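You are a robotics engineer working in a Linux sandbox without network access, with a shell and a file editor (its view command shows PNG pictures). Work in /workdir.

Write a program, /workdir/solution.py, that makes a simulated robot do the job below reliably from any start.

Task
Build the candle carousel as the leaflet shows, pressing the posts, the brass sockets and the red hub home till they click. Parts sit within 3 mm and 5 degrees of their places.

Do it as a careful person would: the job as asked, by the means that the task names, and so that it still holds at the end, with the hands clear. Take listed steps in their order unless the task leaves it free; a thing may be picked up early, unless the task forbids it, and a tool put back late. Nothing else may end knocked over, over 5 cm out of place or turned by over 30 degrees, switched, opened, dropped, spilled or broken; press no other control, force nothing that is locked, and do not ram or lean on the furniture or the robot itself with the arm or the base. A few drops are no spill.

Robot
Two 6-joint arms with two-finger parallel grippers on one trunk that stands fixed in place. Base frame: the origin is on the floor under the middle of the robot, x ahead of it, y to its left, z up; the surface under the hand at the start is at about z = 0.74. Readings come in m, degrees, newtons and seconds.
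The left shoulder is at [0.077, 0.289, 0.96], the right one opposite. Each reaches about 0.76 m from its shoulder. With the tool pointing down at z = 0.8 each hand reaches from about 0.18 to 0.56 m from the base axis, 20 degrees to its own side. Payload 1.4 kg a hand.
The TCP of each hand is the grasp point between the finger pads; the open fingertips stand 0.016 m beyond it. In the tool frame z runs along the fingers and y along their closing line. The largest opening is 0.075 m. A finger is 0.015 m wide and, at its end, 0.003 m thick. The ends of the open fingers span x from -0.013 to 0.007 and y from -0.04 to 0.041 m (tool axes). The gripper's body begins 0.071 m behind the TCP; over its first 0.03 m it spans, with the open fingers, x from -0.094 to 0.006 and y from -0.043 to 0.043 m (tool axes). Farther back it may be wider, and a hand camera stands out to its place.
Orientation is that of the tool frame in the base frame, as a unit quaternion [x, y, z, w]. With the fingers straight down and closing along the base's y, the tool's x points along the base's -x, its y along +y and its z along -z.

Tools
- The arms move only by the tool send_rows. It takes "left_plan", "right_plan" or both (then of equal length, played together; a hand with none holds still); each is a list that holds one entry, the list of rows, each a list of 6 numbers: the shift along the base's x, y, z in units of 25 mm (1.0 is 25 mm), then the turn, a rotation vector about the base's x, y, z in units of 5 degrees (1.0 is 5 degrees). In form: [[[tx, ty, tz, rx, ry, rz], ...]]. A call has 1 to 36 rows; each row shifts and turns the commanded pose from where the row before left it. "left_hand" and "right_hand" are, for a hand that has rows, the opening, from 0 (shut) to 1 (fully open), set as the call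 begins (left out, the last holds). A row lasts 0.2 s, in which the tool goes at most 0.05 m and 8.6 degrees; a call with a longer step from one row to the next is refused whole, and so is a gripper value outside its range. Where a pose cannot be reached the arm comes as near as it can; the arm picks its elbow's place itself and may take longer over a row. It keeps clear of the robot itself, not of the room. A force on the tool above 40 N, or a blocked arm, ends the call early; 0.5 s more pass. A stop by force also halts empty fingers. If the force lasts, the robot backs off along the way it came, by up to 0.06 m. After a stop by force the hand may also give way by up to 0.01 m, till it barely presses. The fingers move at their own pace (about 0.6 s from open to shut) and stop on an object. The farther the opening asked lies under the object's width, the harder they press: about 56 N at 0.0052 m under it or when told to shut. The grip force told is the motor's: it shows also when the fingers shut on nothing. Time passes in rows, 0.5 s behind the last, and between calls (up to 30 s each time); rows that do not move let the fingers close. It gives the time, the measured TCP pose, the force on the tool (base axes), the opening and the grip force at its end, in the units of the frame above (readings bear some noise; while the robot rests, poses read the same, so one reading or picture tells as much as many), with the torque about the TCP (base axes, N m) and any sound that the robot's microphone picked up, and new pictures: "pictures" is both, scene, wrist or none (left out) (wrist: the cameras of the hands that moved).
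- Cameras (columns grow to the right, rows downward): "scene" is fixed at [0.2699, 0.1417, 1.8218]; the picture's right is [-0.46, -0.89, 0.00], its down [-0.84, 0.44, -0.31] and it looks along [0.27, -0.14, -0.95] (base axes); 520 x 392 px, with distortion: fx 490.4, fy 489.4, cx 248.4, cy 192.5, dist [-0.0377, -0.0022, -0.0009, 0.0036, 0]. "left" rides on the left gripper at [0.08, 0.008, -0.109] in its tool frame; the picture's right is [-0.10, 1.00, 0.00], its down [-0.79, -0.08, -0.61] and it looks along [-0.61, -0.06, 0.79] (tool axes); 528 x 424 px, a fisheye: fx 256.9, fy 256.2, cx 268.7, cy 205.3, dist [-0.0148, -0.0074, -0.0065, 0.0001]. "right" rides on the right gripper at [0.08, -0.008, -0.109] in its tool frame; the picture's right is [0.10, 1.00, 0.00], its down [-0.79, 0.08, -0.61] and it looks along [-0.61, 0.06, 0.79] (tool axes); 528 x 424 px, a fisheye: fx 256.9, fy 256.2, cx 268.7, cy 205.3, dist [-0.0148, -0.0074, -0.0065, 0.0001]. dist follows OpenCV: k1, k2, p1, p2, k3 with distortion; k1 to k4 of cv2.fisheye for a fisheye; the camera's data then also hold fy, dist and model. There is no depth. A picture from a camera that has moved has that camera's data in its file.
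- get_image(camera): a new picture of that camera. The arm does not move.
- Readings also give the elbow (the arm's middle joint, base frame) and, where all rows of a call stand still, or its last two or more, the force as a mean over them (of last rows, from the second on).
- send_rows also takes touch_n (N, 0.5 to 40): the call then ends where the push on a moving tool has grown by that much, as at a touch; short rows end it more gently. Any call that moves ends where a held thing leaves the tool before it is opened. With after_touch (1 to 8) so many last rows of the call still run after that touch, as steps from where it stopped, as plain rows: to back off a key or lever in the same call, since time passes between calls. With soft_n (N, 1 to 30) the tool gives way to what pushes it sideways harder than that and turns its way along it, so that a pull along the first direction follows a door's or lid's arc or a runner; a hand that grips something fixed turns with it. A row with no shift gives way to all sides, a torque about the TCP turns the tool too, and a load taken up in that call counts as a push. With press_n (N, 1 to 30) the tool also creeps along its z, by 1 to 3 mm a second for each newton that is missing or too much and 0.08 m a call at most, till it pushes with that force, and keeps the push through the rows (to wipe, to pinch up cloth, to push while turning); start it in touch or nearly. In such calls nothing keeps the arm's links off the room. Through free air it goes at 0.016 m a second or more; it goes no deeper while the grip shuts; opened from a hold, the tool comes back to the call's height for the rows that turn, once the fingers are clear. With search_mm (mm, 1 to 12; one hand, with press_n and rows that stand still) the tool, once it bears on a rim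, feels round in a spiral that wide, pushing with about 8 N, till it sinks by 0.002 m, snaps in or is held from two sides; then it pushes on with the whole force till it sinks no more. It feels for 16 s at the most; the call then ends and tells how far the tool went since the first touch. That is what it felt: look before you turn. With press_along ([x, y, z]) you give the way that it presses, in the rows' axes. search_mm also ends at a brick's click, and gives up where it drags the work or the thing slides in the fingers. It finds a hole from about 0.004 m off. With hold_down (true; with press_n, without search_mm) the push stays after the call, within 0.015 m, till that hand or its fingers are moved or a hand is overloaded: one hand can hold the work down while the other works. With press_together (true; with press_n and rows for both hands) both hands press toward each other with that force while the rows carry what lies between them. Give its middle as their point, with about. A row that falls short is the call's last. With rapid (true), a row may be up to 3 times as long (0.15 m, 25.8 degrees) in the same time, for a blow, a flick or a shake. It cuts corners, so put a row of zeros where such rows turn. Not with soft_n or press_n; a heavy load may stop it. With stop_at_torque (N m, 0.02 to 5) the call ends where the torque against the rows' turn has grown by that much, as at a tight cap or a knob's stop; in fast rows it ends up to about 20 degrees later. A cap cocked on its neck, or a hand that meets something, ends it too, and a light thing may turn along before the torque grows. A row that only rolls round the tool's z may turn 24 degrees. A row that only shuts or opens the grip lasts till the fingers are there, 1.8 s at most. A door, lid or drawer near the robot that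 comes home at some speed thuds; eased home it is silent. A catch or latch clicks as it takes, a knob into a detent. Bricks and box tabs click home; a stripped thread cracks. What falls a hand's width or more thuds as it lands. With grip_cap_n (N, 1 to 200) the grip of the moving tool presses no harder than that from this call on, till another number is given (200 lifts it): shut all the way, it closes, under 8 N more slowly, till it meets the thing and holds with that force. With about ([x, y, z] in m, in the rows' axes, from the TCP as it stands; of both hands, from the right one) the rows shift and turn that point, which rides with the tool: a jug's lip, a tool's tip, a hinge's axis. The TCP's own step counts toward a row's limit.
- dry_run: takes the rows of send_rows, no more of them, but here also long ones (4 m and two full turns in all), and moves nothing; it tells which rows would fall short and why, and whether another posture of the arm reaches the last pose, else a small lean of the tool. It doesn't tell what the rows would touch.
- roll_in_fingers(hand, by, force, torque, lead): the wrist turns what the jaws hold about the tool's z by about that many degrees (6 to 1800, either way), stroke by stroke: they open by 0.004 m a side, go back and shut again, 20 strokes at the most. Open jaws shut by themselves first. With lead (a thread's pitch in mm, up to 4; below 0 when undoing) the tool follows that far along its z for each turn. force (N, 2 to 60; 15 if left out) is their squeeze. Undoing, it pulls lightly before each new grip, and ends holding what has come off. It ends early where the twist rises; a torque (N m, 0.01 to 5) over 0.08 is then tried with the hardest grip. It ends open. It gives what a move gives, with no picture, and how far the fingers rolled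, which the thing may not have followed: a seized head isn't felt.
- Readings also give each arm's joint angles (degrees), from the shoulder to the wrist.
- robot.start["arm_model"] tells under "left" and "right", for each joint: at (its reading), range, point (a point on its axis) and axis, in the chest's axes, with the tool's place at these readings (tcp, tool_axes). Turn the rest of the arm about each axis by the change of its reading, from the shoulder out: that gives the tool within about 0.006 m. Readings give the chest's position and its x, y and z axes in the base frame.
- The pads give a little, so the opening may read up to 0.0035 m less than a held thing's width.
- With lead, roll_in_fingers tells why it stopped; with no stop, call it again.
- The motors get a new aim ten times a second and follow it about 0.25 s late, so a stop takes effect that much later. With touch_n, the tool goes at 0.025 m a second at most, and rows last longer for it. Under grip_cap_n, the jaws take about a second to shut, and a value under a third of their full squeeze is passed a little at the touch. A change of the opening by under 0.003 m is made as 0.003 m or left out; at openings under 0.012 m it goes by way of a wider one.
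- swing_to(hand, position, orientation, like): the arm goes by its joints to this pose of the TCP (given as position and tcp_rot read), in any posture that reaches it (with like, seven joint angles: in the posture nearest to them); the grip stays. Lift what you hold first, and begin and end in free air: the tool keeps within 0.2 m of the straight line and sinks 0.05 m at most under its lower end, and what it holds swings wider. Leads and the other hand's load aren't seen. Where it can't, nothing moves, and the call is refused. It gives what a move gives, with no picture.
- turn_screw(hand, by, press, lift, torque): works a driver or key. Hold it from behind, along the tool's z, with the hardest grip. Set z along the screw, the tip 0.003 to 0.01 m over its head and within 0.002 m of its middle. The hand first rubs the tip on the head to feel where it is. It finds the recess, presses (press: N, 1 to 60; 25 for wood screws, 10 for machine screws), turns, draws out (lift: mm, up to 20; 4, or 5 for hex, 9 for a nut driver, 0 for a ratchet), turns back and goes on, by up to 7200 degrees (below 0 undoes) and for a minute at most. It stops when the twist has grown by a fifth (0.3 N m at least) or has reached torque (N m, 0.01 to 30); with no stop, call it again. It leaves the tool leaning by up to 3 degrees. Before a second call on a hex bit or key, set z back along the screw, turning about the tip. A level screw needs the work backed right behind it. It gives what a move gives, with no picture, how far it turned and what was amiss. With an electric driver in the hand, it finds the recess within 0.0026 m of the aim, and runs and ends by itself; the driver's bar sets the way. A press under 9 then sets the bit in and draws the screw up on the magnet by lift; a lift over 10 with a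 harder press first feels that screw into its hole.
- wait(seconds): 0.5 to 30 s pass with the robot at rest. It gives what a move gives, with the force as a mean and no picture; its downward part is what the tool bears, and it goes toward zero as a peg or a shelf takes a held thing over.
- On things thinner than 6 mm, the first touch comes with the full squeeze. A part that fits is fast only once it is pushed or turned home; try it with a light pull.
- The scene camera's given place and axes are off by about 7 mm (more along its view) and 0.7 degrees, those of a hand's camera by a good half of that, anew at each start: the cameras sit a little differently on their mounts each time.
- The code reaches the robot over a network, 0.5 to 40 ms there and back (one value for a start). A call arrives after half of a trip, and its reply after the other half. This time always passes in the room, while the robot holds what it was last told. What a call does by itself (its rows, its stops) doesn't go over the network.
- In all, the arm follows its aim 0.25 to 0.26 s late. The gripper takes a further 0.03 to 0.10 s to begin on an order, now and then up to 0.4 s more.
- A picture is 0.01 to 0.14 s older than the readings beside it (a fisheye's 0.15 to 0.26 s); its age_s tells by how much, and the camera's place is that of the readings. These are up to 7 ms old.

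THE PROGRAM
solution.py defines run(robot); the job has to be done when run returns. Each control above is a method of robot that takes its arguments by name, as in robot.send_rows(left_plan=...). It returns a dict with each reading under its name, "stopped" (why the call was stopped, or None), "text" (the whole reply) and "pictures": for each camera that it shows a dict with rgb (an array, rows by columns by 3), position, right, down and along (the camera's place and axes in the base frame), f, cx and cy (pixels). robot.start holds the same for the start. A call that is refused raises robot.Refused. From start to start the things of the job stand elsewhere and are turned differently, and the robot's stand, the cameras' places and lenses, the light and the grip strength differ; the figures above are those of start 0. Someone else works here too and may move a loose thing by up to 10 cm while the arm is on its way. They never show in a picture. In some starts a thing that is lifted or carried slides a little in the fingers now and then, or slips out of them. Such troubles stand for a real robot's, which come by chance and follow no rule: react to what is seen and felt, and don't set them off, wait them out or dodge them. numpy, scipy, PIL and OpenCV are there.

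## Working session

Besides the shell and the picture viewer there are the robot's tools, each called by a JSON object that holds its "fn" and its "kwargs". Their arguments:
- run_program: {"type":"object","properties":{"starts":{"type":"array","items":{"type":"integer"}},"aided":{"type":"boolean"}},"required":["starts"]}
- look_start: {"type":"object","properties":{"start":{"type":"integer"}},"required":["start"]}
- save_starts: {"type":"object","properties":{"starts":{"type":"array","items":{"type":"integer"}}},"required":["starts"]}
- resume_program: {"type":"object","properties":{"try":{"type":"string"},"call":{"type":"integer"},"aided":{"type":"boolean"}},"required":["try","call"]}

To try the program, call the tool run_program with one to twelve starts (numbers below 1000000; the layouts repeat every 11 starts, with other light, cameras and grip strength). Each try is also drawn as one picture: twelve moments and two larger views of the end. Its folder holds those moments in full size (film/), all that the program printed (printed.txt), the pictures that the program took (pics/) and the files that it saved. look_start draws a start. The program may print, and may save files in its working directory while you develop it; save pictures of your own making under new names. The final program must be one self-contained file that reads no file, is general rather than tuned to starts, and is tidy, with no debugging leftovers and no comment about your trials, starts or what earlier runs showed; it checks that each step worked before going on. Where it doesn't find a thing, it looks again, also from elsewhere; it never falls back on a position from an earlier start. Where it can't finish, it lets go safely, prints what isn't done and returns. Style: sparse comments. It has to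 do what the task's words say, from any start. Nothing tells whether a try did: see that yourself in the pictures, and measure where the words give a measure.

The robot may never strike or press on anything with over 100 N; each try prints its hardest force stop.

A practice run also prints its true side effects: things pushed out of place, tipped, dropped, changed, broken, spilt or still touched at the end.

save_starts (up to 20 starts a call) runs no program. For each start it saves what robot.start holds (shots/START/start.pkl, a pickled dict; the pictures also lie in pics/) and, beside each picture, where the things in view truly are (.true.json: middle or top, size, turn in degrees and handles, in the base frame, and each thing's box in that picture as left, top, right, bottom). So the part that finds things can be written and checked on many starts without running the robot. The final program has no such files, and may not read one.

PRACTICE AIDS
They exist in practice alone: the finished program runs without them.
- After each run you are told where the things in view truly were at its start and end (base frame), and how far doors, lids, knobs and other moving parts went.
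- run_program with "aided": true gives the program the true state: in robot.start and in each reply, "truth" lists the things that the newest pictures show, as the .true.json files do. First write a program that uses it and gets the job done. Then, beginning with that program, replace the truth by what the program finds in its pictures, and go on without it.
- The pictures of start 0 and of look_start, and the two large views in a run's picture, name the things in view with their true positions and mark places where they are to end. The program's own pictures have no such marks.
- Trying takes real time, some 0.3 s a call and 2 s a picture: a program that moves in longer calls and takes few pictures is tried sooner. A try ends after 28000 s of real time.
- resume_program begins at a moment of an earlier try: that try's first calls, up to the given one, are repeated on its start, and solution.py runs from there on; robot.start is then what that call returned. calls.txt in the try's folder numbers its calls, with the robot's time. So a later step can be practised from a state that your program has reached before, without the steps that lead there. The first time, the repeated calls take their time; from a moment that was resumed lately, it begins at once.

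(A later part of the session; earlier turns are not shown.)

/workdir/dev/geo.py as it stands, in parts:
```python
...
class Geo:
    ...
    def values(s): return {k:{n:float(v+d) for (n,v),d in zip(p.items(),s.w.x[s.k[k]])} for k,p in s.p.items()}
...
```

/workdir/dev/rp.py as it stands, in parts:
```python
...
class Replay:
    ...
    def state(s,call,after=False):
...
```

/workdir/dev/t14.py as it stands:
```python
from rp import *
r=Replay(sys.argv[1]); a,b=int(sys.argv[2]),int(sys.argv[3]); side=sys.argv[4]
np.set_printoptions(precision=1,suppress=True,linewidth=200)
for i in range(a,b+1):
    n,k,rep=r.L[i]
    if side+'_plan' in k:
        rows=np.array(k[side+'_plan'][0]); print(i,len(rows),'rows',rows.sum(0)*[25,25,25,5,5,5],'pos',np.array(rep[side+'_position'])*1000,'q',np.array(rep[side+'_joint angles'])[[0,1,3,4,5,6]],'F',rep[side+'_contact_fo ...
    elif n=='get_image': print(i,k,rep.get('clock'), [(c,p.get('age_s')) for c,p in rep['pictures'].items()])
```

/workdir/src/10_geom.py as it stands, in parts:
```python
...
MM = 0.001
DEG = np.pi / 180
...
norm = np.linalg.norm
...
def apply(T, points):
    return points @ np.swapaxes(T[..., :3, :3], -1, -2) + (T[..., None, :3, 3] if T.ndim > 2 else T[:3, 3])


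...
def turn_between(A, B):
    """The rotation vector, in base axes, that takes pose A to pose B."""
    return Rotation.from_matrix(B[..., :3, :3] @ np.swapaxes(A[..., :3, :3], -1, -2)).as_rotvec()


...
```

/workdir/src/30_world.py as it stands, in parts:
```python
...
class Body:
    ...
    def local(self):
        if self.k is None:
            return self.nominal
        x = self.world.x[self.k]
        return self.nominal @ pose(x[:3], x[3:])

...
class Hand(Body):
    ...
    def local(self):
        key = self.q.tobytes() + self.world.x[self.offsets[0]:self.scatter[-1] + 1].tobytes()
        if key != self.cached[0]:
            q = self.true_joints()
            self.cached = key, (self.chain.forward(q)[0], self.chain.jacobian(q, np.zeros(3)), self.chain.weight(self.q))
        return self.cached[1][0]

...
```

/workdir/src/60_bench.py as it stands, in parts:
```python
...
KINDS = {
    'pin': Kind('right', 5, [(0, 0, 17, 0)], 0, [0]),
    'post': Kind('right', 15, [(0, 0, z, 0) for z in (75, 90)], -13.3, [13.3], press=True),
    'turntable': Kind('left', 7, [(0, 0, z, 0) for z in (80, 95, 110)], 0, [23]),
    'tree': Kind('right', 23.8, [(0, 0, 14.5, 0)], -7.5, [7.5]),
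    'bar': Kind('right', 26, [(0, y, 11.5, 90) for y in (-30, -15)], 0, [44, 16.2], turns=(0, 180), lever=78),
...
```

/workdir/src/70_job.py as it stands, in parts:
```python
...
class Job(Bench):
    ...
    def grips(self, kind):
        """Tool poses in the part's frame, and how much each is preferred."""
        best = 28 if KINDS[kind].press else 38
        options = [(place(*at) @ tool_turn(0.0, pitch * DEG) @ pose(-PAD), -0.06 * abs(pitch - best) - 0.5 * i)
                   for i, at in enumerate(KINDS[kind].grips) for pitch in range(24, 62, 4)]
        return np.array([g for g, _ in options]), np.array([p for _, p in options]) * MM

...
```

{"fn": "run_program", "kwargs": {"starts": [42,43,44,45,46,47], "aided": true}}

```text
start 42: the program ran to its end; ended at 979 s after 647 calls; force stops 0; side effects: none; picture: runs/025_start42/film.png
truly, at the start (base frame, m): carousel base middle [0.529, -0.039, 0.765], turned -96.0 degrees; turntable middle [0.543, 0.188, 0.825], turned -84.0 degrees; fir tree middle [0.541, -0.223, 0.785], turned 8.0 degrees; small candle middle [0.611, -0.339, 0.782], turned 8.0 degrees; fir tree middle [0.548, -0.272, 0.785], turned 8.0 degrees; small candle middle [0.618, -0.388, 0.782], turned 8.0 degrees; fir tree middle [0.556, -0.322, 0.785], turned 8.0 degrees; small candle middle [0.625, -0.438, 0.782], turned 8.0 degrees; cross bar middle [0.426, -0.305, 0.746], turned -106.0 degrees; vane middle [0.423, 0.361, 0.766], turned -28.0 degrees; vane middle [0.403, 0.321, 0.766], turned -28.0 degrees; vane middle [0.382, 0.281, 0.766], turned -28.0 degrees; vane middle [0.361, 0.241, 0.766], turned -28.0 degrees; vane middle [0.34, 0.201, 0.766], turned -28.0 degrees; vane middle [0.319, 0.161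, 0.766], turned -28.0 degrees; turned post middle [0.596, -0.24, 0.828], turned 8.0 degrees
truly, at the end (base frame, m): carousel base middle [0.461, -0.02, 0.765], turned -104.0 degrees; turntable middle [0.461, -0.02, 0.853], turned 74.0 degrees; fir tree middle [0.496, -0.031, 0.802], turned 175.0 degrees; small candle middle [0.548, -0.041, 0.804], turned 80.0 degrees; fir tree middle [0.434, -0.046, 0.802], turned 106.0 degrees; small candle middle [0.427, 0.064, 0.804], turned 51.0 degrees; fir tree middle [0.452, 0.016, 0.802], turned -1.0 degrees; small candle middle [0.393, -0.079, 0.804], turned 45.0 degrees; cross bar middle [0.46, -0.02, 0.9], turned -104.0 degrees; vane middle [0.423, 0.361, 0.766], turned -28.0 degrees; vane middle [0.403, 0.321, 0.766], turned -28.0 degrees; vane middle [0.382, 0.281, 0.766], turned -28.0 degrees; vane middle [0.361, 0.241, 0.766], turned -28.0 degrees; vane middle [0.34, 0.201, 0.766], turned -28.0 degrees; vane middle [0.319, 0.161, 0.766], turned -28.0 degrees; turned post middle [0.442, -0.096, 0.83], turned 31.0 degrees
take < fit_part < _fp < persist < build <run_path>.Trouble: there is no room to fit the vane
cpu 123 calls 647

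start 43: the program ran to its end; ended at 1543 s after 1006 calls; force stops 0; side effects: none; picture: runs/025_start43/film.png
truly, at the start (base frame, m): carousel base middle [0.496, -0.037, 0.765], turned -92.0 degrees; turntable middle [0.556, 0.167, 0.825], turned -80.0 degrees; fir tree middle [0.574, -0.217, 0.785], turned -8.0 degrees; small candle middle [0.607, -0.349, 0.782], turned -8.0 degrees; fir tree middle [0.567, -0.267, 0.785], turned -8.0 degrees; small candle middle [0.6, -0.398, 0.782], turned -8.0 degrees; fir tree middle [0.56, -0.316, 0.785], turned -8.0 degrees; small candle middle [0.593, -0.447, 0.782], turned -8.0 degrees; cross bar middle [0.43, -0.317, 0.746], turned -67.0 degrees; vane middle [0.405, 0.347, 0.766], turned -3.0 degrees; vane middle [0.402, 0.302, 0.766], turned -3.0 degrees; vane middle [0.4, 0.257, 0.766], turned -3.0 degrees; vane middle [0.398, 0.212, 0.766], turned -3.0 degrees; vane middle [0.395, 0.167, 0.766], turned -3.0 degrees; vane middle [0.393, 0.122, 0.766], turned -3.0 degrees; turned post middle [0.622, -0.25, 0.828], turned -8.0 degrees
truly, at the end (base frame, m): carousel base middle [0.458, -0.052, 0.765], turned -95.0 degrees; turntable middle [0.459, -0.052, 0.853], turned 76.0 degrees; fir tree middle [0.494, -0.061, 0.802], turned 165.0 degrees; small candle middle [0.547, -0.059, 0.804], turned 72.0 degrees; fir tree middle [0.432, -0.078, 0.802], turned 118.0 degrees; small candle middle [0.413, 0.026, 0.804], turned 35.0 degrees; fir tree middle [0.449, -0.016, 0.802], turned -93.0 degrees; small candle middle [0.401, -0.121, 0.804], turned 33.0 degrees; cross bar middle [0.458, -0.051, 0.9], turned 85.0 degrees; vane middle [0.405, 0.347, 0.766], turned -3.0 degrees;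 vane middle [0.403, 0.302, 0.766], turned -3.0 degrees; vane middle [0.525, -0.039, 0.947], turned 11.0 degrees; vane middle [0.48, 0.012, 0.947], turned 71.0 degrees; vane middle [0.414, -0.001, 0.947], turned 131.0 degrees; vane middle [0.393, -0.065, 0.947], turned -169.0 degrees; turned post middle [0.452, -0.13, 0.83], turned 10.0 degrees
take < fit_part < _fp < persist < build <run_path>.Trouble: there is no room to fit the vane
cpu 183 calls 1006

start 44: the program ran to its end; ended at 764 s after 521 calls; force stops 0; side effects: none; picture: runs/025_start44/film.png
truly, at the start (base frame, m): carousel base middle [0.484, -0.053, 0.765], turned -90.0 degrees; turntable middle [0.603, 0.161, 0.825], turned -97.0 degrees; fir tree middle [0.532, -0.232, 0.785], turned 1.0 degrees; small candle middle [0.586, -0.356, 0.782], turned 1.0 degrees; fir tree middle [0.533, -0.282, 0.785], turned 1.0 degrees; small candle middle [0.587, -0.406, 0.782], turned 1.0 degrees; fir tree middle [0.533, -0.332, 0.785], turned 1.0 degrees; small candle middle [0.587, -0.456, 0.782], turned 1.0 degrees; cross bar middle [0.385, -0.33, 0.746], turned -100.0 degrees; vane middle [0.473, 0.332, 0.766], turned -12.0 degrees; vane middle [0.463, 0.288, 0.766], turned -12.0 degrees; vane middle [0.453, 0.244, 0.766], turned -12.0 degrees; vane middle [0.444, 0.2, 0.766], turned -12.0 degrees; vane middle [0.434, 0.156, 0.766], turned -12.0 degrees; vane middle [0.424, 0.112, 0.766], turned -12.0 degrees; turned post middle [0.584, -0.256, 0.828], turned 1.0 degrees
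truly, at the end (base frame, m): carousel base middle [0.447, -0.069, 0.765], turned -96.0 degrees; turntable middle [0.447, -0.069, 0.853], turned 83.0 degrees; fir tree middle [0.484, -0.073, 0.802], turned 159.0 degrees; small candle middle [0.586, -0.356, 0.782], turned 1.0 degrees; fir tree middle [0.426, -0.099, 0.802], turned 83.0 degrees; small candle middle [0.586, -0.406, 0.782], turned 1.0 degrees; fir tree middle [0.433, -0.035, 0.802], turned 22.0 degrees; small candle middle [0.587, -0.456, 0.782], turned 1.0 degrees; cross bar middle [0.447, -0.069, 0.9], turned -96.0 degrees; vane middle [0.473, 0.332, 0.766], turned -12.0 degrees; vane middle [0.463, 0.288, 0.766], turned -12.0 degrees; vane middle [0.453, 0.244, 0.766], turned -12.0 degrees; vane middle [0.434, 0.156, 0.766], turned -12.0 degrees; vane middle [0.424, 0.112, 0.766], turned -12.0 degrees; turned post middle [0.439, -0.146, 0.83], turned 18.0 degrees; turned post middle [0.456, 0.009, 0.83], turned 29.0 degrees
seek < fit_part < _fp < persist < build <run_path>.Trouble: the socket is lost
cpu 108 calls 521

start 45: the program ran to its end; ended at 1663 s after 1101 calls; force stops 0; side effects: none; picture: runs/025_start45/film.png
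truly, at the start (base frame, m): carousel base middle [0.502, -0.034, 0.765], turned -93.0 degrees; turntable middle [0.562, 0.169, 0.825], turned -93.0 degrees; fir tree middle [0.571, -0.233, 0.785], turned -7.0 degrees; small candle middle [0.608, -0.363, 0.782], turned -7.0 degrees; fir tree middle [0.566, -0.282, 0.785], turned -7.0 degrees; small candle middle [0.603, -0.413, 0.782], turned -7.0 degrees; fir tree middle [0.56, -0.332, 0.785], turned -7.0 degrees; small candle middle [0.597, -0.462, 0.782], turned -7.0 degrees; cross bar middle [0.384, -0.299, 0.746], turned -80.0 degrees; vane middle [0.37, 0.376, 0.766], turned 16.0 degrees; vane middle [0.383, 0.332, 0.766], turned 16.0 degrees; vane middle [0.395, 0.289, 0.766], turned 16.0 degrees; vane middle [0.408, 0.246, 0.766], turned 16.0 degrees; vane middle [0.42, 0.203, 0.766], turned 16.0 degrees; vane middle [0.433, 0.16, 0.766], turned 16.0 degrees; turned post middle [0.62, -0.264, 0.828], turned -7.0 degrees
truly, at the end (base frame, m): carousel base middle [0.47, -0.022, 0.765], turned -94.0 degrees; turntable middle [0.47, -0.022, 0.853], turned 44.0 degrees; fir tree middle [0.495, -0.049, 0.802], turned 114.0 degrees; small candle middle [0.559, -0.029, 0.804], turned 69.0 degrees; fir tree middle [0.434, -0.031, 0.802], turned 34.0 degrees; small candle middle [0.424, 0.055, 0.804], turned 39.0 degrees; fir tree middle [0.48, 0.013, 0.802], turned -24.0 degrees; small candle middle [0.412, -0.091, 0.804], turned 42.0 degrees; cross bar middle [0.47, -0.022, 0.9], turned 86.0 degrees; vane middle [0.37, 0.377, 0.766], turned 16.0 degrees; vane middle [0.533, 0.001, 0.947], turned 20.0 degrees; vane middle [0.481, 0.044, 0.947], turned 80.0 degrees; vane middle [0.418, 0.021, 0.947],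 turned 140.0 degrees; vane middle [0.407, -0.046, 0.947], turned -160.0 degrees; vane middle [0.458, -0.089, 0.947], turned -100.0 degrees; turned post middle [0.464, -0.1, 0.83], turned 17.0 degrees
take < fit_part < _fp < persist < build <run_path>.Trouble: there is no room to fit the vane
cpu 191 calls 1101

start 46: the program ran to its end; ended at 621 s after 424 calls; force stops 0; side effects: none; picture: runs/025_start46/film.png
truly, at the start (base frame, m): carousel base middle [0.538, -0.04, 0.765], turned -89.0 degrees; turntable middle [0.623, 0.176, 0.825], turned -100.0 degrees; fir tree middle [0.526, -0.251, 0.785], turned 7.0 degrees; small candle middle [0.592, -0.369, 0.782], turned 7.0 degrees; fir tree middle [0.532, -0.301, 0.785], turned 7.0 degrees; small candle middle [0.598, -0.419, 0.782], turned 7.0 degrees; fir tree middle [0.538, -0.35, 0.785], turned 7.0 degrees; small candle middle [0.604, -0.468, 0.782], turned 7.0 degrees; cross bar middle [0.367, -0.28, 0.746], turned -116.0 degrees; vane middle [0.446, 0.362, 0.766], turned -6.0 degrees; vane middle [0.441, 0.318, 0.766], turned -6.0 degrees; vane middle [0.436, 0.273, 0.766], turned -6.0 degrees; vane middle [0.431, 0.228, 0.766], turned -6.0 degrees; vane middle [0.426, 0.183, 0.766], turned -6.0 degrees; vane middle [0.422, 0.139, 0.766], turned -6.0 degrees; turned post middle [0.58, -0.27, 0.828], turned 7.0 degrees
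truly, at the end (base frame, m): carousel base middle [0.472, -0.043, 0.765], turned -101.0 degrees; turntable middle [0.472, -0.043, 0.853], turned 76.0 degrees; fir tree middle [0.508, -0.052, 0.802], turned 155.0 degrees; small candle middle [0.592, -0.369, 0.782], turned 7.0 degrees; fir tree middle [0.446, -0.07, 0.802], turned 107.0 degrees; small candle middle [0.598, -0.419, 0.782], turned 7.0 degrees; fir tree middle [0.462, -0.007, 0.802], turned 26.0 degrees; small candle middle [0.604, -0.468, 0.782], turned 7.0 degrees; cross bar middle [0.473, -0.044, 0.9], turned -101.0 degrees; vane middle [0.446, 0.362, 0.766], turned -6.0 degrees; vane middle [0.441, 0.318, 0.766], turned -6.0 degrees; vane middle [0.436, 0.273, 0.766], turned -6.0 degrees; vane middle [0.431, 0.228, 0.766], turned -6.0 degrees; vane middle [0.426, 0.183, 0.766], turned -6.0 degrees; vane middle [0.422, 0.139, 0.766], turned -6.0 degrees; turned post middle [0.457, -0.12, 0.83], turned 29.0 degrees
seek < fit_part < _fp < persist < build <run_path>.Trouble: the socket is lost
cpu 91 calls 424

start 47: the program ran to its end; ended at 1805 s after 1161 calls; force stops 0; side effects: none; picture: runs/025_start47/film.png
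truly, at the start (base frame, m): carousel base middle [0.492, -0.046, 0.765], turned -89.0 degrees; turntable middle [0.554, 0.153, 0.825], turned -82.0 degrees; fir tree middle [0.549, -0.215, 0.785], turned -10.0 degrees; small candle middle [0.579, -0.347, 0.782], turned -10.0 degrees; fir tree middle [0.541, -0.264, 0.785], turned -10.0 degrees; small candle middle [0.571, -0.396, 0.782], turned -10.0 degrees; fir tree middle [0.532, -0.313, 0.785], turned -10.0 degrees; small candle middle [0.563, -0.445, 0.782], turned -10.0 degrees; cross bar middle [0.396, -0.309, 0.746], turned -99.0 degrees; vane middle [0.421, 0.394, 0.766], turned -6.0 degrees; vane middle [0.416, 0.349, 0.766], turned -6.0 degrees; vane middle [0.411, 0.304, 0.766], turned -6.0 degrees; vane middle [0.406, 0.26, 0.766], turned -6.0 degrees; vane middle [0.401, 0.215, 0.766], turned -6.0 degrees; vane middle [0.396, 0.17, 0.766], turned -6.0 degrees; turned post middle [0.596, -0.248, 0.828], turned -10.0 degrees
truly, at the end (base frame, m): carousel base middle [0.466, -0.036, 0.765], turned -92.0 degrees; turntable middle [0.466, -0.036, 0.853], turned 26.0 degrees; fir tree middle [0.482, -0.069, 0.802], turned 85.0 degrees; small candle middle [0.556, -0.039, 0.804], turned 74.0 degrees; fir tree middle [0.429, -0.033, 0.802], turned 37.0 degrees; small candle middle [0.417, 0.039, 0.804], turned 45.0 degrees; fir tree middle [0.487, -0.005, 0.802], turned -52.0 degrees; small candle middle [0.412, -0.108, 0.804], turned 26.0 degrees; cross bar middle [0.467, -0.036, 0.9], turned -92.0 degrees; vane middle [0.514, -0.083, 0.947], turned -45.0 degrees; vane middle [0.531, -0.018, 0.947], turned 15.0 degrees; vane middle [0.483, 0.029, 0.947], turned 75.0 degrees; vane middle [0.419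, 0.011, 0.947], turned 135.0 degrees; vane middle [0.401, -0.054, 0.947], turned -165.0 degrees; vane middle [0.449, -0.101, 0.947], turned -105.0 degrees; turned post middle [0.464, -0.114, 0.83], turned 10.0 degrees
cpu 196 calls 1161
```

```bash
cd /workdir/dev; for r in 42 43 44 45 46 47; do echo == $r; grep -E "TROUBLE|REPLY [^N]|shifted| draw |base now" ../runs/025_start$r/notes.txt | cut -c1-170 | uniq -f1 | head -24; done
```

```text
== 42
13 draw [-73.9 23.8 0.0] 7.93 pin 7.11
36 base now [-1.9 0.4 0.0 -0.0 0.1 1.3] [463.9 -15.5 740.5] 2.45
59 shifted base 0.412 0.922
123 shifted turntable 0.153 0.838
130 shifted turntable 0.324 0.789
203 TROUBLE there is no room to fit the tree
616 TROUBLE there is no room to fit the vane
== 43
13 draw [-41.0 -13.1 0.0] 3.76 pin 7.11
33 base now [0.8 -0.1 -0.0 -0.1 0.0 -5.8] [467.7 -50.2 740.4] -3.17
218 TROUBLE there is no room to fit the tree
467 shifted socket 0.514 0.632
471 shifted socket 0.397 0.786
766 TROUBLE there is no room to fit the vane
== 44
13 draw [-38.0 -14.5 0.0] 3 pin 7.11
36 base now [-1.1 -0.9 0.0 0.0 0.0 -8.5] [454.3 -71.2 740.1] -6.3
220 TROUBLE there is no room to fit the tree
477 REPLY stopped in row 9 (right hand): the held thing left the tool; the commanded pose is now the measured one {'stopped in row 9 (right hand)': 'the held thing left t
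477 TROUBLE the right arm stopped in row 9 (right hand): the held thing left the tool; the commanded pose is now the measured one
486 TROUBLE the socket is lost
== 45
13 draw [-40.2 20.9 0.0] 7.46 pin 7.11
35 base now [-1.4 -0.4 0.1 0.0 -0.0 -6.8] [466.0 -27.3 740.1] -6.42
119 shifted post 0.535 0.626
237 TROUBLE there is no room to fit the tree
453 REPLY stopped in row 18 (right hand): the held thing left the tool; the commanded pose is now the measured one {'stopped in row 18 (right hand)': 'the held thing left
453 TROUBLE the left arm stopped in row 18 (right hand): the held thing left the tool; the commanded pose is now the measured one
806 TROUBLE there is no room to fit the vane
930 shifted base 0.43 0.68
1005 TROUBLE there is no room to fit the vane
== 46
13 draw [-74.1 4.9 0.0] 1.81 pin 7.11
30 base now [-1.2 -0.4 0.1 -0.0 0.1 -11.5] [465.7 -42.7 741.0] -11.5
198 TROUBLE there is no room to fit the tree
363 shifted socket 0.207 0.801
378 REPLY stopped in row 14 (right hand): the held thing left the tool; the commanded pose is now the measured one {'stopped in row 14 (right hand)': 'the held thing left
378 TROUBLE the right arm stopped in row 14 (right hand): the held thing left the tool; the commanded pose is now the measured one
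389 TROUBLE the socket is lost
== 47
13 draw [-35.1 19.9 0.0] 1.72 pin 7.11
33 base now [-1.9 -0.3 0.1 -0.0 0.0 -1.4] [461.4 -34.7 741.3] -1.45
216 TROUBLE there is no room to fit the tree
719 TROUBLE there is no room to fit the vane
825 TROUBLE the vane cannot be fitted from that grip
891 TROUBLE there is no room to fit the vane
950 TROUBLE the vane cannot be fitted from that grip
1041 TROUBLE there is no room to fit the vane
1045 shifted base 0.487 0.78
1107 TROUBLE there is no room to fit the vane
```

```bash
cd /workdir/dev && export OMP_NUM_THREADS=1; awk '$1>=455 && $1<=486' ../runs/025_start44/notes.txt | cut -c1-200; echo; awk '$1>=352 && $1<=389' ../runs/025_start46/notes.txt | cut -c1-200; echo; awk '$1>=432 && $1<=475' ../runs/025_start45/notes.txt | cut -c1-200
```

```text
455 route 4 0 64
459   fit right tray:0.86/55 cand:0.91/43 cand:0.90/43 cand:0.91/36 sock:0.74/49 s2.1
461   fit right tray:0.87/50 cand:0.92/43 cand:0.90/47 cand:0.92/27 sock:0.81/49 s1.5
465   fit right tray:0.86/51 cand:0.92/45 cand:0.92/47 cand:0.92/6 sock:0.82/52 s2.2
469 grip miss [-0.13 0.42 -0.94 0.10 0.05 -0.07]
471 width 0.0192
473   fit right sock:0.84/48 s0.9
473 in hand [0.61 -0.07 0.43 -0.31 -0.78 -0.01] 0.84
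473 aim [5.3]
473 watch 1.7 6 1569
473 route 3 0 3
475 withdraw [-0.0 0.0 20.0]
476 route 3 0 5
477 REPLY stopped in row 9 (right hand): the held thing left the tool; the commanded pose is now the measured one {'stopped in row 9 (right hand)': 'the held thing left the tool; the commanded pose is
477 TROUBLE the right arm stopped in row 9 (right hand): the held thing left the tool; the commanded pose is now the measured one
482   fit scene base:0.91/90 turn:0.62/70 bar:0.81/89 post:0.83/7 post:0.78/6 tree:0.50/3 tree:0.88/11 tree:0.80/12 sock:0.79/14 sock:0.84/31 s1.4
482   fit scene tray:0.79/74 cand:0.92/9 cand:0.92/9 cand:0.92/9 s0.8
482   fit scene rack:0.91/41 vane:0.92/4 vane:0.91/11 vane:0.89/34 vane:0.89/34 s0.2
482   fit scene hub:0.88/75 s0.3
483   fit left base:0.44/51 turn:0.75/162 bar:0.50/46 post:0.81/39 post:0.84/92 tree:0.65/17 tree:0.70/24 tree:0.81/36 sock:0.40/27 sock:0.52/87 s3.0
483   fit left base:0.44/53 turn:0.74/161 bar:0.50/46 post:0.81/39 post:0.85/92 tree:0.65/18 tree:0.73/23 tree:0.80/36 sock:0.40/27 sock:0.53/88 s2.8
483   fit left tray:0.20/25 cand:0.86/12 cand:0.75/3 s0.7
483   fit left cand:0.81/12 cand:0.73/3 s0.2
483   fit left tray:0.24/27 cand:0.86/12 cand:0.89/3 s0.5
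483   fit left cand:0.86/12 cand:0.86/3 s0.5
484   fit right base:0.92/36 post:0.80/24 sock:0.58/10 s1.2
484   fit right tray:0.85/89 cand:0.86/30 cand:0.91/5 cand:0.91/25 s1.8
485   fit left tray:0.26/22 cand:0.84/12 cand:0.69/3 sock:0.10/4 s0.8
485   fit left cand:0.85/12 cand:0.68/3 sock:0.11/4 s0.6
485   fit left base:0.63/44 turn:0.75/162 bar:0.48/47 post:0.82/40 post:0.84/92 tree:0.61/18 tree:0.77/24 tree:0.80/38 sock:0.46/26 sock:0.61/87 sock:0.12/20 s2.4
485   fit left base:0.66/41 turn:0.75/162 bar:0.48/46 post:0.81/40 post:0.84/92 tree:0.61/18 tree:0.77/24 tree:0.80/38 sock:0.46/26 sock:0.63/87 s2.0
486   fit right tray:0.82/81 cand:0.87/29 cand:0.90/5 cand:0.91/25 sock:0.04/24 s1.0
486   fit right tray:0.82/81 cand:0.87/29 cand:0.90/5 cand:0.91/25 s0.6
486   fit right base:0.91/36 post:0.81/24 sock:0.65/10 s1.0
486 TROUBLE the socket is lost

354 grip miss [-0.02 -0.41 -0.35 -0.14 0.10 0.12]
356 width 0.0193
358   fit right sock:0.86/37 s1.7
358 in hand [-0.9 0.3 -1.5 0.8 2.7 0.0] 0.863
358 aim [11.2]
358 watch 2.3 31 314
358 route 2 0 1
359 withdraw [-0.0 0.0 20.0]
360 route 3 0 3
363   fit right base:0.87/70 turn:0.64/278 bar:0.68/50 post:0.85/41 post:0.63/48 tree:0.87/75 tree:0.89/74 tree:0.54/32 s3.7
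363   fit right sock:0.21/43 s0.8
363   fit right sock:0.80/49 s2.9
363 shifted socket 0.207 0.801
365   fit right base:0.79/61 turn:0.61/265 bar:0.82/25 post:0.85/38 post:0.75/40 tree:0.91/79 tree:0.90/74 tree:0.46/32 s1.9
365   fit right sock:0.78/85 s3.9
366   fit left base:0.84/92 turn:0.80/221 bar:0.91/86 post:0.87/54 post:0.85/53 tree:0.87/25 tree:0.81/32 tree:0.78/31 s2.1
366   fit left sock:0.83/36 s1.2
366 hover [-0.3 -2.8 -2.2 -4.1 1.5 0.0] 2.8
369   fit right base:0.89/70 turn:0.57/276 bar:0.75/38 post:0.84/30 post:0.76/46 tree:0.90/82 tree:0.90/81 tree:0.55/31 s2.4
369   fit right sock:0.86/65 s0.7
369 hover [-3.5 0.3 -9.2 -0.1 0.5 -0.2] 1.44
371   fit right base:0.89/69 turn:0.56/277 bar:0.76/39 post:0.85/30 post:0.76/46 tree:0.90/82 tree:0.89/80 tree:0.57/29 s3.4
371   fit right sock:0.86/66 s0.4
372   fit left base:0.81/99 turn:0.80/222 bar:0.90/85 post:0.86/54 post:0.84/54 tree:0.85/25 tree:0.82/31 tree:0.79/30 s1.5
372   fit left sock:0.82/28 s0.9
372 hover [-3.9 -1.4 -9.2 -1.2 1.0 -0.3] 0.841
374 aligned [-0.39 -0.26 0.70 -0.87 0.01 -0.24] -8.13
375 dip [-1.0 -0.5 2.2 -0.9 0.1 -0.2]
376 wiggle [-2.7 -1.4 1.5 -1.1 0.5 -0.3]
377 push 19 [559.0 -63.4 801.1] False
377 pushed [-6.6 -0.2 2.5 -1.2 1.1 -0.0]
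378 REPLY stopped in row 14 (right hand): the held thing left the tool; the commanded pose is now the measured one {'stopped in row 14 (right hand)': 'the held thing left the tool; the commanded pose 
378 TROUBLE the right arm stopped in row 14 (right hand): the held thing left the tool; the commanded pose is now the measured one
383   fit scene base:0.89/64 turn:0.69/65 bar:0.73/80 post:0.77/7 post:0.61/3 tree:0.16/3 tree:0.73/12 tree:0.82/13 s0.8
383   fit scene tray:0.84/43 cand:0.92/7 cand:0.92/8 cand:0.92/7 sock:0.87/10 sock:0.79/10 s0.3
383   fit scene rack:0.90/43 vane:0.88/6 vane:0.86/25 vane:0.86/30 vane:0.86/30 vane:0.86/30 vane:0.88/30 s0.5
383   fit scene hub:0.82/65 s0.3
384   fit left base:0.82/100 turn:0.79/221 bar:0.91/76 post:0.86/59 post:0.82/54 tree:0.87/17 tree:0.82/29 tree:0.78/31 s3.0
384   fit left tray:0.57/39 cand:0.53/9 cand:0.87/15 cand:0.82/13 sock:0.47/11 sock:0.59/7 s1.8
384   fit left tray:0.56/38 cand:0.59/9 cand:0.87/16 cand:0.82/13 sock:0.50/11 sock:0.67/6 s0.8
384   fit left vane:0.88/66 vane:0.88/63 vane:0.89/31 vane:0.90/12 s2.4
384   fit left hub:0.87/81 s0.7
385   fit right base:0.87/74 turn:0.59/244 bar:0.88/17 post:0.84/40 post:0.53/18 tree:0.87/66 tree:0.90/72 tree:0.38/31 s2.8
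385   fit right rack:0.74/7 vane:0.59/11 vane:0.60/2 vane:0.46/5 vane:0.65/8 vane:0.71/7 vane:0.69/6 s1.5
385   fit right rack:0.78/7 vane:0.69/11 vane:0.52/2 vane:0.44/4 vane:0.69/9 vane:0.68/7 vane:0.68/6 s1.9
386 withdraw [15.9 -8.2 35.8]
388   fit left tray:0.59/40 cand:0.55/9 cand:0.83/15 cand:0.84/13 sock:0.07/12 sock:0.54/7 sock:0.75/6 s1.0
388   fit left tray:0.61/40 cand:0.54/9 cand:0.83/15 cand:0.84/13 sock:0.53/7 sock:0.75/6 s0.9
388   fit left base:0.81/85 turn:0.79/222 bar:0.90/86 post:0.86/59 post:0.83/55 tree:0.80/20 tree:0.81/30 tree:0.81/31 sock:0.09/39 s2.5
388   fit left base:0.81/85 turn:0.78/222 bar:0.90/86 post:0.86/59 post:0.83/55 tree:0.80/20 tree:0.81/30 tree:0.81/31 s2.1
389   fit right base:0.88/82 turn:0.64/269 bar:0.73/50 post:0.86/65 post:0.74/46 tree:0.88/74 tree:0.91/70 tree:0.51/28 sock:0.12/95 s3.0
389   fit right base:0.88/82 turn:0.64/269 bar:0.74/50 post:0.86/65 post:0.74/46 tree:0.88/74 tree:0.91/70 tree:0.51/28 s2.4
389 TROUBLE the socket is lost

432 down [0.3 -0.5 -4.7 -0.0 -0.3 -0.1]
433 REPLY None {'heard': 'snap'}
433 push 19 [555.9 -37.6 786.8] True
433 seated [0.14 -0.43 -1.26 -0.05 -0.31 -0.11] [-0.23 0.12 0.75 -0.20 0.45 -0.06]
437   fit right base:0.91/39 turn:0.64/270 bar:0.72/34 post:0.87/42 post:0.79/38 tree:0.92/85 tree:0.89/80 tree:0.67/37 sock:0.86/113 s3.4
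438   fit left base:0.84/71 turn:0.76/167 bar:0.56/54 post:0.87/38 post:0.86/88 tree:0.18/9 tree:0.87/16 tree:0.86/31 sock:0.72/56 s1.5
438 placed socket [-0.18 -0.17 1.22 0.57 -0.48 0.00] 0.719 [556.0 -33.8 763.3]
438 STEP 8 socket cpu 79 wall 765
438 plan socket 5 10.7 8.87
438 withdraw [21.1 -10.2 18.7]
441 route 3 0 15
444   fit right tray:0.85/74 cand:0.91/42 cand:0.92/35 cand:0.92/32 sock:0.82/49 sock:0.76/47 s2.1
446   fit right tray:0.79/63 cand:0.91/43 cand:0.92/12 cand:0.92/23 sock:0.86/47 sock:0.78/44 s1.6
448   fit right tray:0.80/56 cand:0.92/45 cand:0.92/0 cand:0.89/21 sock:0.83/37 sock:0.80/42 s1.8
448 grip miss [0.69 -0.52 -0.72 -0.17 -0.09 0.03]
450 width 0.0192
452   fit right sock:0.85/36 s0.5
452 in hand [-0.19 0.01 0.47 0.03 0.70 0.00] 0.852
452 aim [9.1]
452 watch 2.72 59 170
452 route 2 0 1
453 REPLY stopped in row 18 (right hand): the held thing left the tool; the commanded pose is now the measured one {'stopped in row 18 (right hand)': 'the held thing left the tool; the commanded pose 
453 TROUBLE the left arm stopped in row 18 (right hand): the held thing left the tool; the commanded pose is now the measured one
458   fit scene base:0.92/92 turn:0.56/64 bar:0.75/77 post:0.82/5 post:0.56/5 tree:0.15/5 tree:0.81/13 tree:0.83/15 sock:0.90/25 s0.8
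458   fit scene tray:0.87/57 cand:0.92/8 cand:0.93/8 cand:0.93/3 s1.4
458   fit scene rack:0.90/42 vane:0.90/29 vane:0.89/29 vane:0.88/21 vane:0.06/1 s0.5
459   fit left base:0.85/103 turn:0.71/70 post:0.39/3 post:0.83/38 tree:0.81/29 tree:0.17/1 tree:0.79/16 sock:0.60/51 s1.8
459   fit left tray:0.51/30 cand:0.92/4 sock:0.44/8 s1.6
459   fit left tray:0.48/30 cand:0.92/3 sock:0.40/8 s0.6
459   fit left rack:0.88/21 vane:0.86/80 vane:0.90/32 s5.8
460   fit right tray:0.80/68 cand:0.92/41 cand:0.92/24 cand:0.91/15 sock:0.75/45 s2.8
460 withdraw [-1.6 3.7 -0.0]
462   fit left tray:0.50/31 cand:0.92/3 sock:0.60/5 sock:0.24/4 s1.0
462   fit left base:0.84/95 turn:0.72/70 post:0.55/3 post:0.85/39 tree:0.82/29 tree:0.17/1 tree:0.77/15 sock:0.54/51 sock:0.06/30 s2.1
462   fit left base:0.83/91 turn:0.71/70 post:0.55/3 post:0.84/39 tree:0.82/29 tree:0.17/1 tree:0.77/15 sock:0.54/51 s1.1
463   fit right tray:0.79/63 cand:0.92/42 cand:0.92/15 cand:0.92/10 sock:0.84/42 sock:0.80/40 s1.5
463 plan socket 5 11 8.87
463 withdraw [-0.0 0.0 30.0]
466 withdraw [-14.6 -2.9 13.3]
467 route 2 0 1
469   fit right tray:0.81/75 cand:0.91/42 cand:0.92/26 cand:0.90/29 sock:0.78/51 sock:0.75/44 s2.4
471   fit right tray:0.78/57 cand:0.91/40 cand:0.92/21 cand:0.92/16 sock:0.84/40 sock:0.79/40 s1.4
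```

```bash
cd /workdir/dev && export OMP_NUM_THREADS=1; cat v1.py; python3 v1.py 025_start44 473,482,483,484 1; cp ../view/a.png ../view/b.png;  python3 v1.py 025_start46 372,383,384,385 1; python3 t14.py 025_start44 470 479 right | cut -c1-220 | tail -40
```

```text
from rp import *
r=Replay(sys.argv[1]); calls=[int(c) for c in sys.argv[2].split(',')]; sc=float(sys.argv[3]) if len(sys.argv)>3 else 1.5
sheet([r.fitted(c,sc) for c in calls],cols=int(sys.argv[4]) if len(sys.argv)>4 else 2,flip=True,labels=calls)
470 1 rows [-0.5 -0.7  0.4 -0.   0.1 -0.1] pos [ 537.9 -478.6  777.4] q [-20.3  41.4 107.4 -13.4  91.8   4.8] F [0.6, -0.5, -0.5] t 728.4 
471 1 rows [ 0.  0.  0.  0. -0.  0.] pos [ 537.8 -478.7  777.4] q [-20.3  41.4 107.5 -13.5  91.8   4.8] F [1.8, -0.4, 0.5] t 729.5 
472 8 rows [ 4.9 -1.6 50.4 -0.5 -1.3  0.1] pos [ 536.6 -476.7  808.3] q [-20.1  36.6 106.7  -7.6  91.9   4.9] F [0.2, 0.2, -3.7] t 731.6 
473 {'camera': 'right'} None [('right', 0.204)]
476 4 rows [-2.   0.8 20.3  0.   0.2 -0. ] pos [ 536.1 -476.7  830.1] q [-20.1  33.6 105.9  -4.1  92.    4.9] F [-0.6, 0.0, -3.7] t 737.9 
477 16 rows [-197.1  250.4    5.9   -5.    16.4  -12.2] pos [ 446.3 -284.9  838. ] q [  7.7  19.6 117.6  18.5 111.5  35.9] F [0.7, 0.7, 0.0] t 740.9 stopped in row 9 (right hand): the held thing left the tool; the comman
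479 1 rows [ 2.1  0.2  2.4  0.  -0.5 -0. ] pos [ 446.4 -284.6  838. ] q [  7.7  19.6 117.6  18.5 111.5  35.9] F [1.1, 0.5, 0.6] t 742.4 
```

View /workdir/view/b.png

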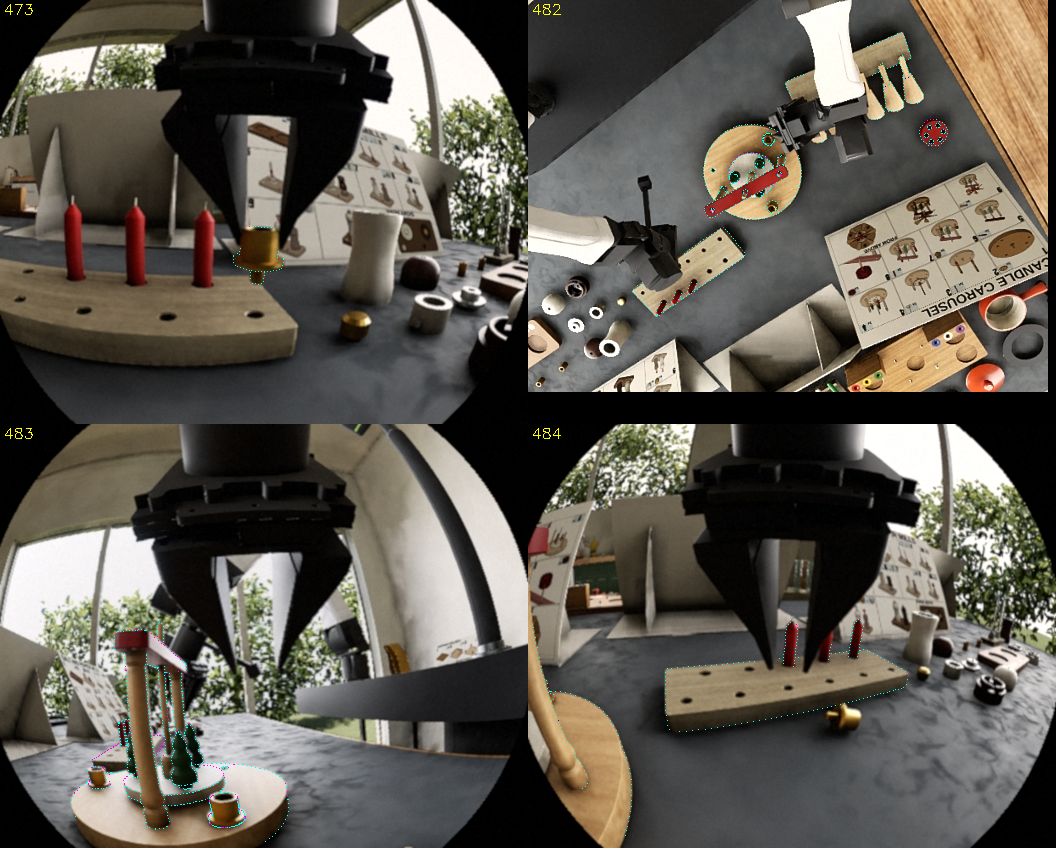

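View /workdir/view/a.png

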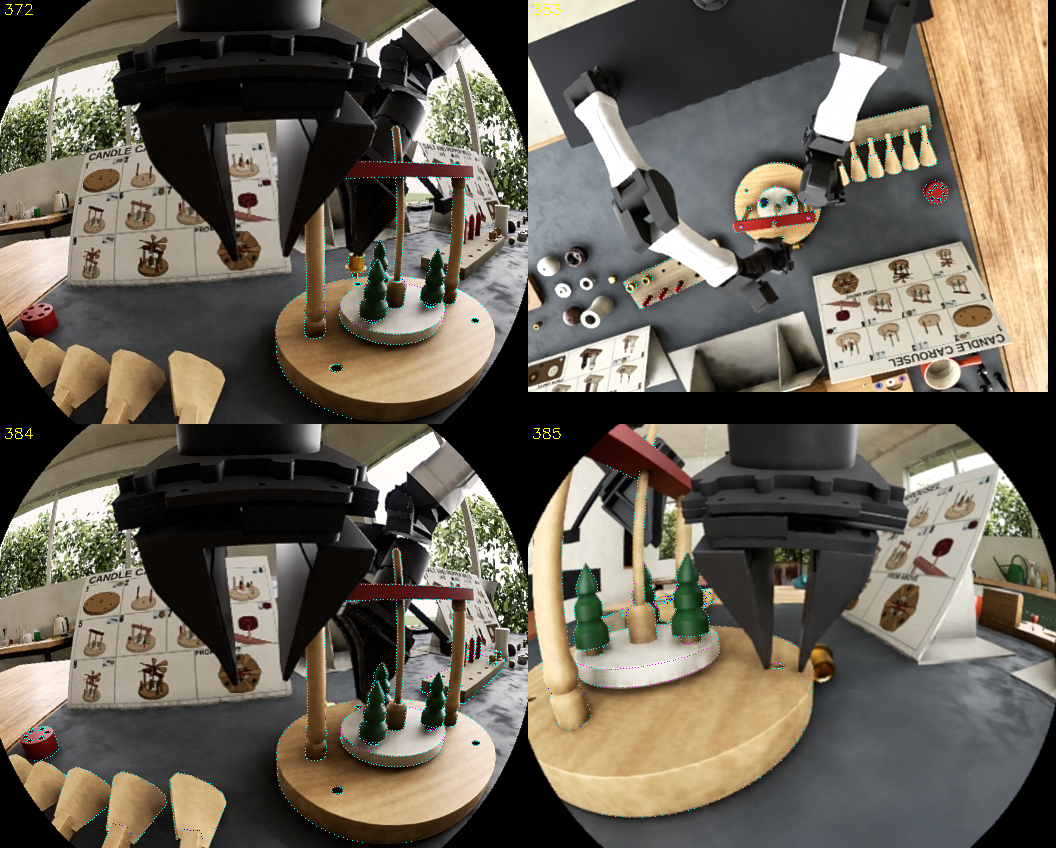

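```bash
cd /workdir/dev && export OMP_NUM_THREADS=1; cat > t28.py <<'EOF'
# in-hand jumps, from the filter's states
from rp import *
for d in sorted(glob.glob('/workdir/runs/%s*'%sys.argv[1])):
    try: r=Replay(d.split('/')[-1])
    except Exception as e: print(d,e); continue
    W=r.job.world; last={}; out=[]; held=0
    for st in {t[0]:t for t in r.S}.values():
        n=st[0]; r.state(n,after=True)
        for b in W.bodies:
            if b.kind in KINDS and b.parent is not None and b.parent.kind=='hand':
                T=b.local(); p=apply(T,np.array(KINDS[b.kind].grips[0][:3])*MM)
                if b in last:
                    dp=(p-last[b][1])*1e3; dr=turn_between(last[b][0],T)/DEG
                    if b.kind not in('vane','bar'): dr=np.cross(last[b][0][:3,2],T[:3,2])/DEG
                    if norm(dp)>2.5 or norm(dr)>4: out.append('%d %s d%s r%s'%(n,b.kind,dp.round(0),dr.round(0)))
                last[b]=(T,p)
            else: last.pop(b,None)
    left=[i for i,(n,k,x) in enumerate(r.L) if 'left the tool' in str(x.get('stopped'))]
    print(r.run,len(r.L),left,' | '.join(out))
EOF
python3 t28.py 025; python3 t28.py 023; grep -l "left the tool" ../runs/*/notes.txt
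```

```text
025_start42 648 [] 97 post d[ 0. -0. -5.] r[ 0.  1. -0.] | 99 post d[-2.  0.  6.] r[-0.  1.  0.] | 130 turntable d[6. 0. 5.] r[ 0.  1. -0.] | 569 candle d[-1.  0.  3.] r[ 0. -0. -0.]
025_start43 1007 [] 113 post d[ 1. -0. -0.] r[ 0.  6. -0.] | 423 socket d[ 6.  0. -3.] r[ -0. -54.  -1.] | 427 socket d[-6. -0.  2.] r[ 0. 53.  1.] | 467 socket d[ 4.  0. -4.] r[ -0. -39.  -0.] | 471 socket d[-3. -0.  3.] r[-1. 39.  0.] | 475 socket d[-7.  0. -4.] r[ 0. -8. -0.] | 478 socket d[ 7. -0.  2.] r[-0.  8.  0.] | 514 socket d[-4.  0.  1.] r[-0.  8.  0.] | 522 socket d[ 4. -0. -1.] r[ 0. -8. -0.] | 608 candle d[-2.  0.  3.] r[ 0. -1. -0.] | 657 candle d[-2.  0.  3.] r[ 0.  0. -0.]
025_start44 522 [477] 92 post d[ 1. -0. -6.] r[ 0.  1. -0.] | 93 post d[-0.  0.  7.] r[-0. -1. -0.] | 248 tree d[ 0. -0. -1.] r[ 0.  4. -0.] | 252 tree d[-1.  0.  1.] r[-0. -5. -0.] | 313 tree d[-1.  0.  1.] r[-0. -4.  0.]
025_start45 1102 [453] 103 post d[ 1.  0. -3.] r[ 0. -0. -0.] | 104 post d[-1. -0.  6.] r[-0. -1.  0.] | 112 post d[ 0.  0. -3.] r[ 0.  1. -0.] | 119 post d[ 8.  0. 10.] r[  0. -52.  -0.] | 120 post d[-7.  0. -8.] r[-0. 51.  0.] | 618 candle d[-1.  0.  3.] r[ 0.  0. -0.] | 662 candle d[-1.  0.  3.] r[ 0.  0. -0.] | 709 candle d[-1.  0.  4.] r[ 0. -1. -0.] | 784 vane d[ 1.  0. -3.] r[-0.  1.  0.] | 844 vane d[ 0.  0. -3.] r[-0.  1. -0.] | 902 vane d[ 1.  0. -2.] r[-0.  1. -0.]
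025_start46 425 [378] 82 post d[ 1. -0. -7.] r[ 0.  1. -0.] | 85 post d[-0.  0.  6.] r[-0. -2.  0.] | 363 socket d[5. 0. 7.] r[ 1.  5. -1.]
025_start47 1162 [] 253 tree d[ 0. -0. -5.] r[  0. -36.   0.] | 256 tree d[ 0. -0.  4.] r[-0. 35. -0.] | 532 candle d[-2. -0.  1.] r[ 0.  0. -0.] | 568 candle d[-2.  0.  2.] r[ 0. -0. -0.] | 610 candle d[-1.  0.  3.] r[ 0. -1. -0.] | 927 vane d[ -3.  -0. -11.] r[ -0. -44.   0.] | 934 vane d[ 4.  0. 10.] r[-0. 44. -0.] | 939 vane d[-0.  0. -7.] r[ -0. -55.  -0.] | 942 vane d[ 0. -0.  6.] r[-0. 56.  0.]
023_start31 445 [] 103 post d[-0. -0.  3.] r[-0. -4.  0.] | 106 post d[ 1. -0.  3.] r[-0. -1.  0.] | 109 post d[ 0.  0. -5.] r[ 0.  1. -0.] | 228 tree d[ 1. -0. -1.] r[ 0.  4. -0.] | 230 tree d[-1.  0.  1.] r[-0. -5.  0.] | 277 tree d[ 1.  0. -1.] r[-0.  4. -0.] | 278 tree d[ 0. -0. -0.] r[-0. -4.  0.]
023_start32 253 [] 97 post d[ 2. -0. -5.] r[ 0. -0. -0.] | 100 post d[ 0. -0.  6.] r[-0. -4.  0.] | 137 turntable d[ 4. -1.  4.] r[ 0.  5. -0.] | 139 turntable d[-3.  0. -5.] r[ 1.  4. -1.] | 140 turntable d[-3.  1.  1.] r[-1. -4.  1.] | 143 turntable d[-1. -1. -4.] r[ 1. -6. -1.] | 147 turntable d[5. 1. 4.] r[-0.  6.  0.] | 151 turntable d[-6. -1. -2.] r[ 0. -5. -0.]
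023_start33 497 [] 108 post d[ 3. -0. -0.] r[ -0. -11.  -0.] | 116 post d[-2. -0. -1.] r[ 0. 12.  0.] | 259 tree d[-2.  0.  3.] r[-0. -7.  0.] | 317 tree d[-2.  0.  3.] r[ 0. -1. -0.] | 390 socket d[ 6.  0. -4.] r[ -0. -13.   0.] | 397 socket d[-5. -0.  3.] r[ 0. 13. -0.] | 471 socket d[-2. -0. -0.] r[-0.  6.  0.] | 474 socket d[ 3.  0. -1.] r[ 0. -5. -0.] | 479 socket d[-2. -0. -1.] r[-0.  5.  0.] | 483 socket d[ 2.  0. -0.] r[ 0. -4. -0.] | 490 socket d[ 1. -0.  2.] r[-0.  8.  1.]
023_start34 510 [] 100 post d[ 2. -0. -1.] r[-0. -6.  0.] | 103 post d[-3. -0. -0.] r[ 0.  6. -0.] | 108 post d[ 3. -0. -0.] r[-0. -6.  0.] | 226 tree d[-1.  0.  1.] r[-0. -4.  0.] | 234 tree d[-3.  0.  4.] r[-0. 11.  0.] | 355 socket d[ 4.  0. -1.] r[-0. -4. -0.] | 362 socket d[-3. -0.  1.] r[ 0.  4. -0.] | 452 socket d[-3. -0. -4.] r[-0.  0.  0.] | 461 socket d[4. 0. 3.] r[ 0. -3. -0.] | 464 socket d[-4. -0. -3.] r[-0.  2.  0.] | 467 socket d[4. 0. 3.] r[ 0. -3. -0.] | 471 socket d[-4. -0. -3.] r[0. 1. 0.] | 474 socket d[3. 0. 3.] r[-0. -1.  0.] | 478 socket d[-3. -0. -5.] r[ 0. -2. -0.] | 485 socket d[2. 0. 6.] r[ 0.  2. -0.] | 486 socket d[-2. -0.  1.] r[-0. -9. -0.] | 489 socket d[ 3. -0. -3.] r[0. 8. 0.] | 495 socket d[-4. -0. -4.] r[-0.  1.  0.] | 498 socket d[3. 0. 6.] r[-0. -2.  0.] | 502 socket d[-3. -0. -5.] r[ 0.  2. -0.]
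023_start35 230 [] 94 post d[ 3. -0.  1.] r[-0. -6.  0.] | 96 post d[-3.  0. -1.] r[ 0.  6. -0.] | 99 post d[ 2. -0. -7.] r[ 0.  1. -0.] | 165 tree d[11. -0. -3.] r[ 0.  1. -0.] | 168 tree d[-11.  -0.   3.] r[-0. -1.  0.]
023_start36 491 [] 48 post d[ 1. -0. -5.] r[ 0.  1. -0.] | 51 post d[-1.  0.  5.] r[ 0. -2. -0.] | 54 post d[ 1. -0. -5.] r[-0.  1.  0.] | 91 post d[ 1. -0. -7.] r[ 0.  1. -0.] | 276 tree d[-2.  0.  2.] r[-0. -6.  0.] | 370 socket d[ 3. -0. -1.] r[ 0. -3. -0.] | 374 socket d[-3. -0.  0.] r[ 0.  3. -0.] | 415 socket d[-1.  0.  2.] r[-0.  0.  0.]
023_start37 943 [] 222 tree d[-1.  0.  1.] r[-0. -4.  0.] | 349 socket d[ 6. -0. -3.] r[ 0.  0. -0.] | 354 socket d[-5.  0.  2.] r[-0.  0.  0.] | 555 candle d[-1.  0.  3.] r[ 0. -1. -0.]
023_start38 456 [] 93 post d[ 3. -0. -2.] r[-0. -6.  0.] | 95 post d[-5.  0.  2.] r[ 0.  8. -0.] | 366 socket d[ 0. -0. -2.] r[ 0. -8. -0.] | 370 socket d[-0.  0.  1.] r[0. 8. 0.]
023_start39 486 [] 57 post d[-1. -0. -3.] r[-0.  3.  0.] | 62 post d[-0. -0. -4.] r[-0.  1.  0.] | 95 post d[ 1. -0. -6.] r[ 0.  2. -0.] | 98 post d[-1.  0.  5.] r[-0. -1.  0.] | 103 post d[-2.  0. -3.] r[ 0.  6. -0.] | 242 tree d[-4. -0.  1.] r[ 0. -3. -0.] | 247 tree d[ 5. -0. -2.] r[-0.  3.  0.] | 365 socket d[-1.  0. -5.] r[-0. -3.  0.] | 367 socket d[ 4. -0. -1.] r[ 0.  3. -0.] | 371 socket d[0. 0. 3.] r[ -0. -20.  -0.] | 374 socket d[-3.  0.  3.] r[ 0. 20.  0.] | 378 socket d[ 5. -0. -2.] r[ 0. -4. -0.] | 477 socket d[-2. -0.  4.] r[-0. -4.  0.] | 484 socket d[ 2.  0. -4.] r[-0.  4. -0.]
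023_start40 441 [] 52 post d[ 1. -0. -5.] r[-0. -1.  0.] | 54 post d[-2.  0.  5.] r[ 0.  3. -0.] | 88 post d[ 4. -0. -2.] r[-0. -8.  0.] | 89 post d[-3.  0.  1.] r[ 0.  7. -0.] | 259 tree d[-2.  0.  2.] r[-0. -7.  0.] | 345 socket d[-1.  0. -5.] r[ -0. -11.   0.] | 348 socket d[ 2. -0.  3.] r[ 0. 11. -0.] | 415 socket d[-0.  0. -2.] r[-0.  3.  0.]
023_start41 718 [] 86 post d[ 2. -0. -2.] r[ 0. -5. -0.] | 88 post d[-6.  0.  4.] r[-0. -6.  0.] | 89 post d[ 2. -0. -3.] r[ 1. 12. -0.] | 91 post d[ 3. -0. -3.] r[-0. -5.  0.] | 127 turntable d[4. 0. 3.] r[ 0. -1. -0.] | 334 socket d[ 1. -0. -5.] r[-0. -7. -0.] | 337 socket d[ 1. -0.  1.] r[ 0.  6. -0.] | 341 socket d[3. 0. 2.] r[-0. -2. -0.] | 346 socket d[-3.  0. -1.] r[0. 2. 0.] | 528 candle d[-1.  0.  2.] r[ 0.  0. -0.]
../runs/018_start7/notes.txt
../runs/025_start44/notes.txt
../runs/025_start45/notes.txt
../runs/025_start46/notes.txt
```

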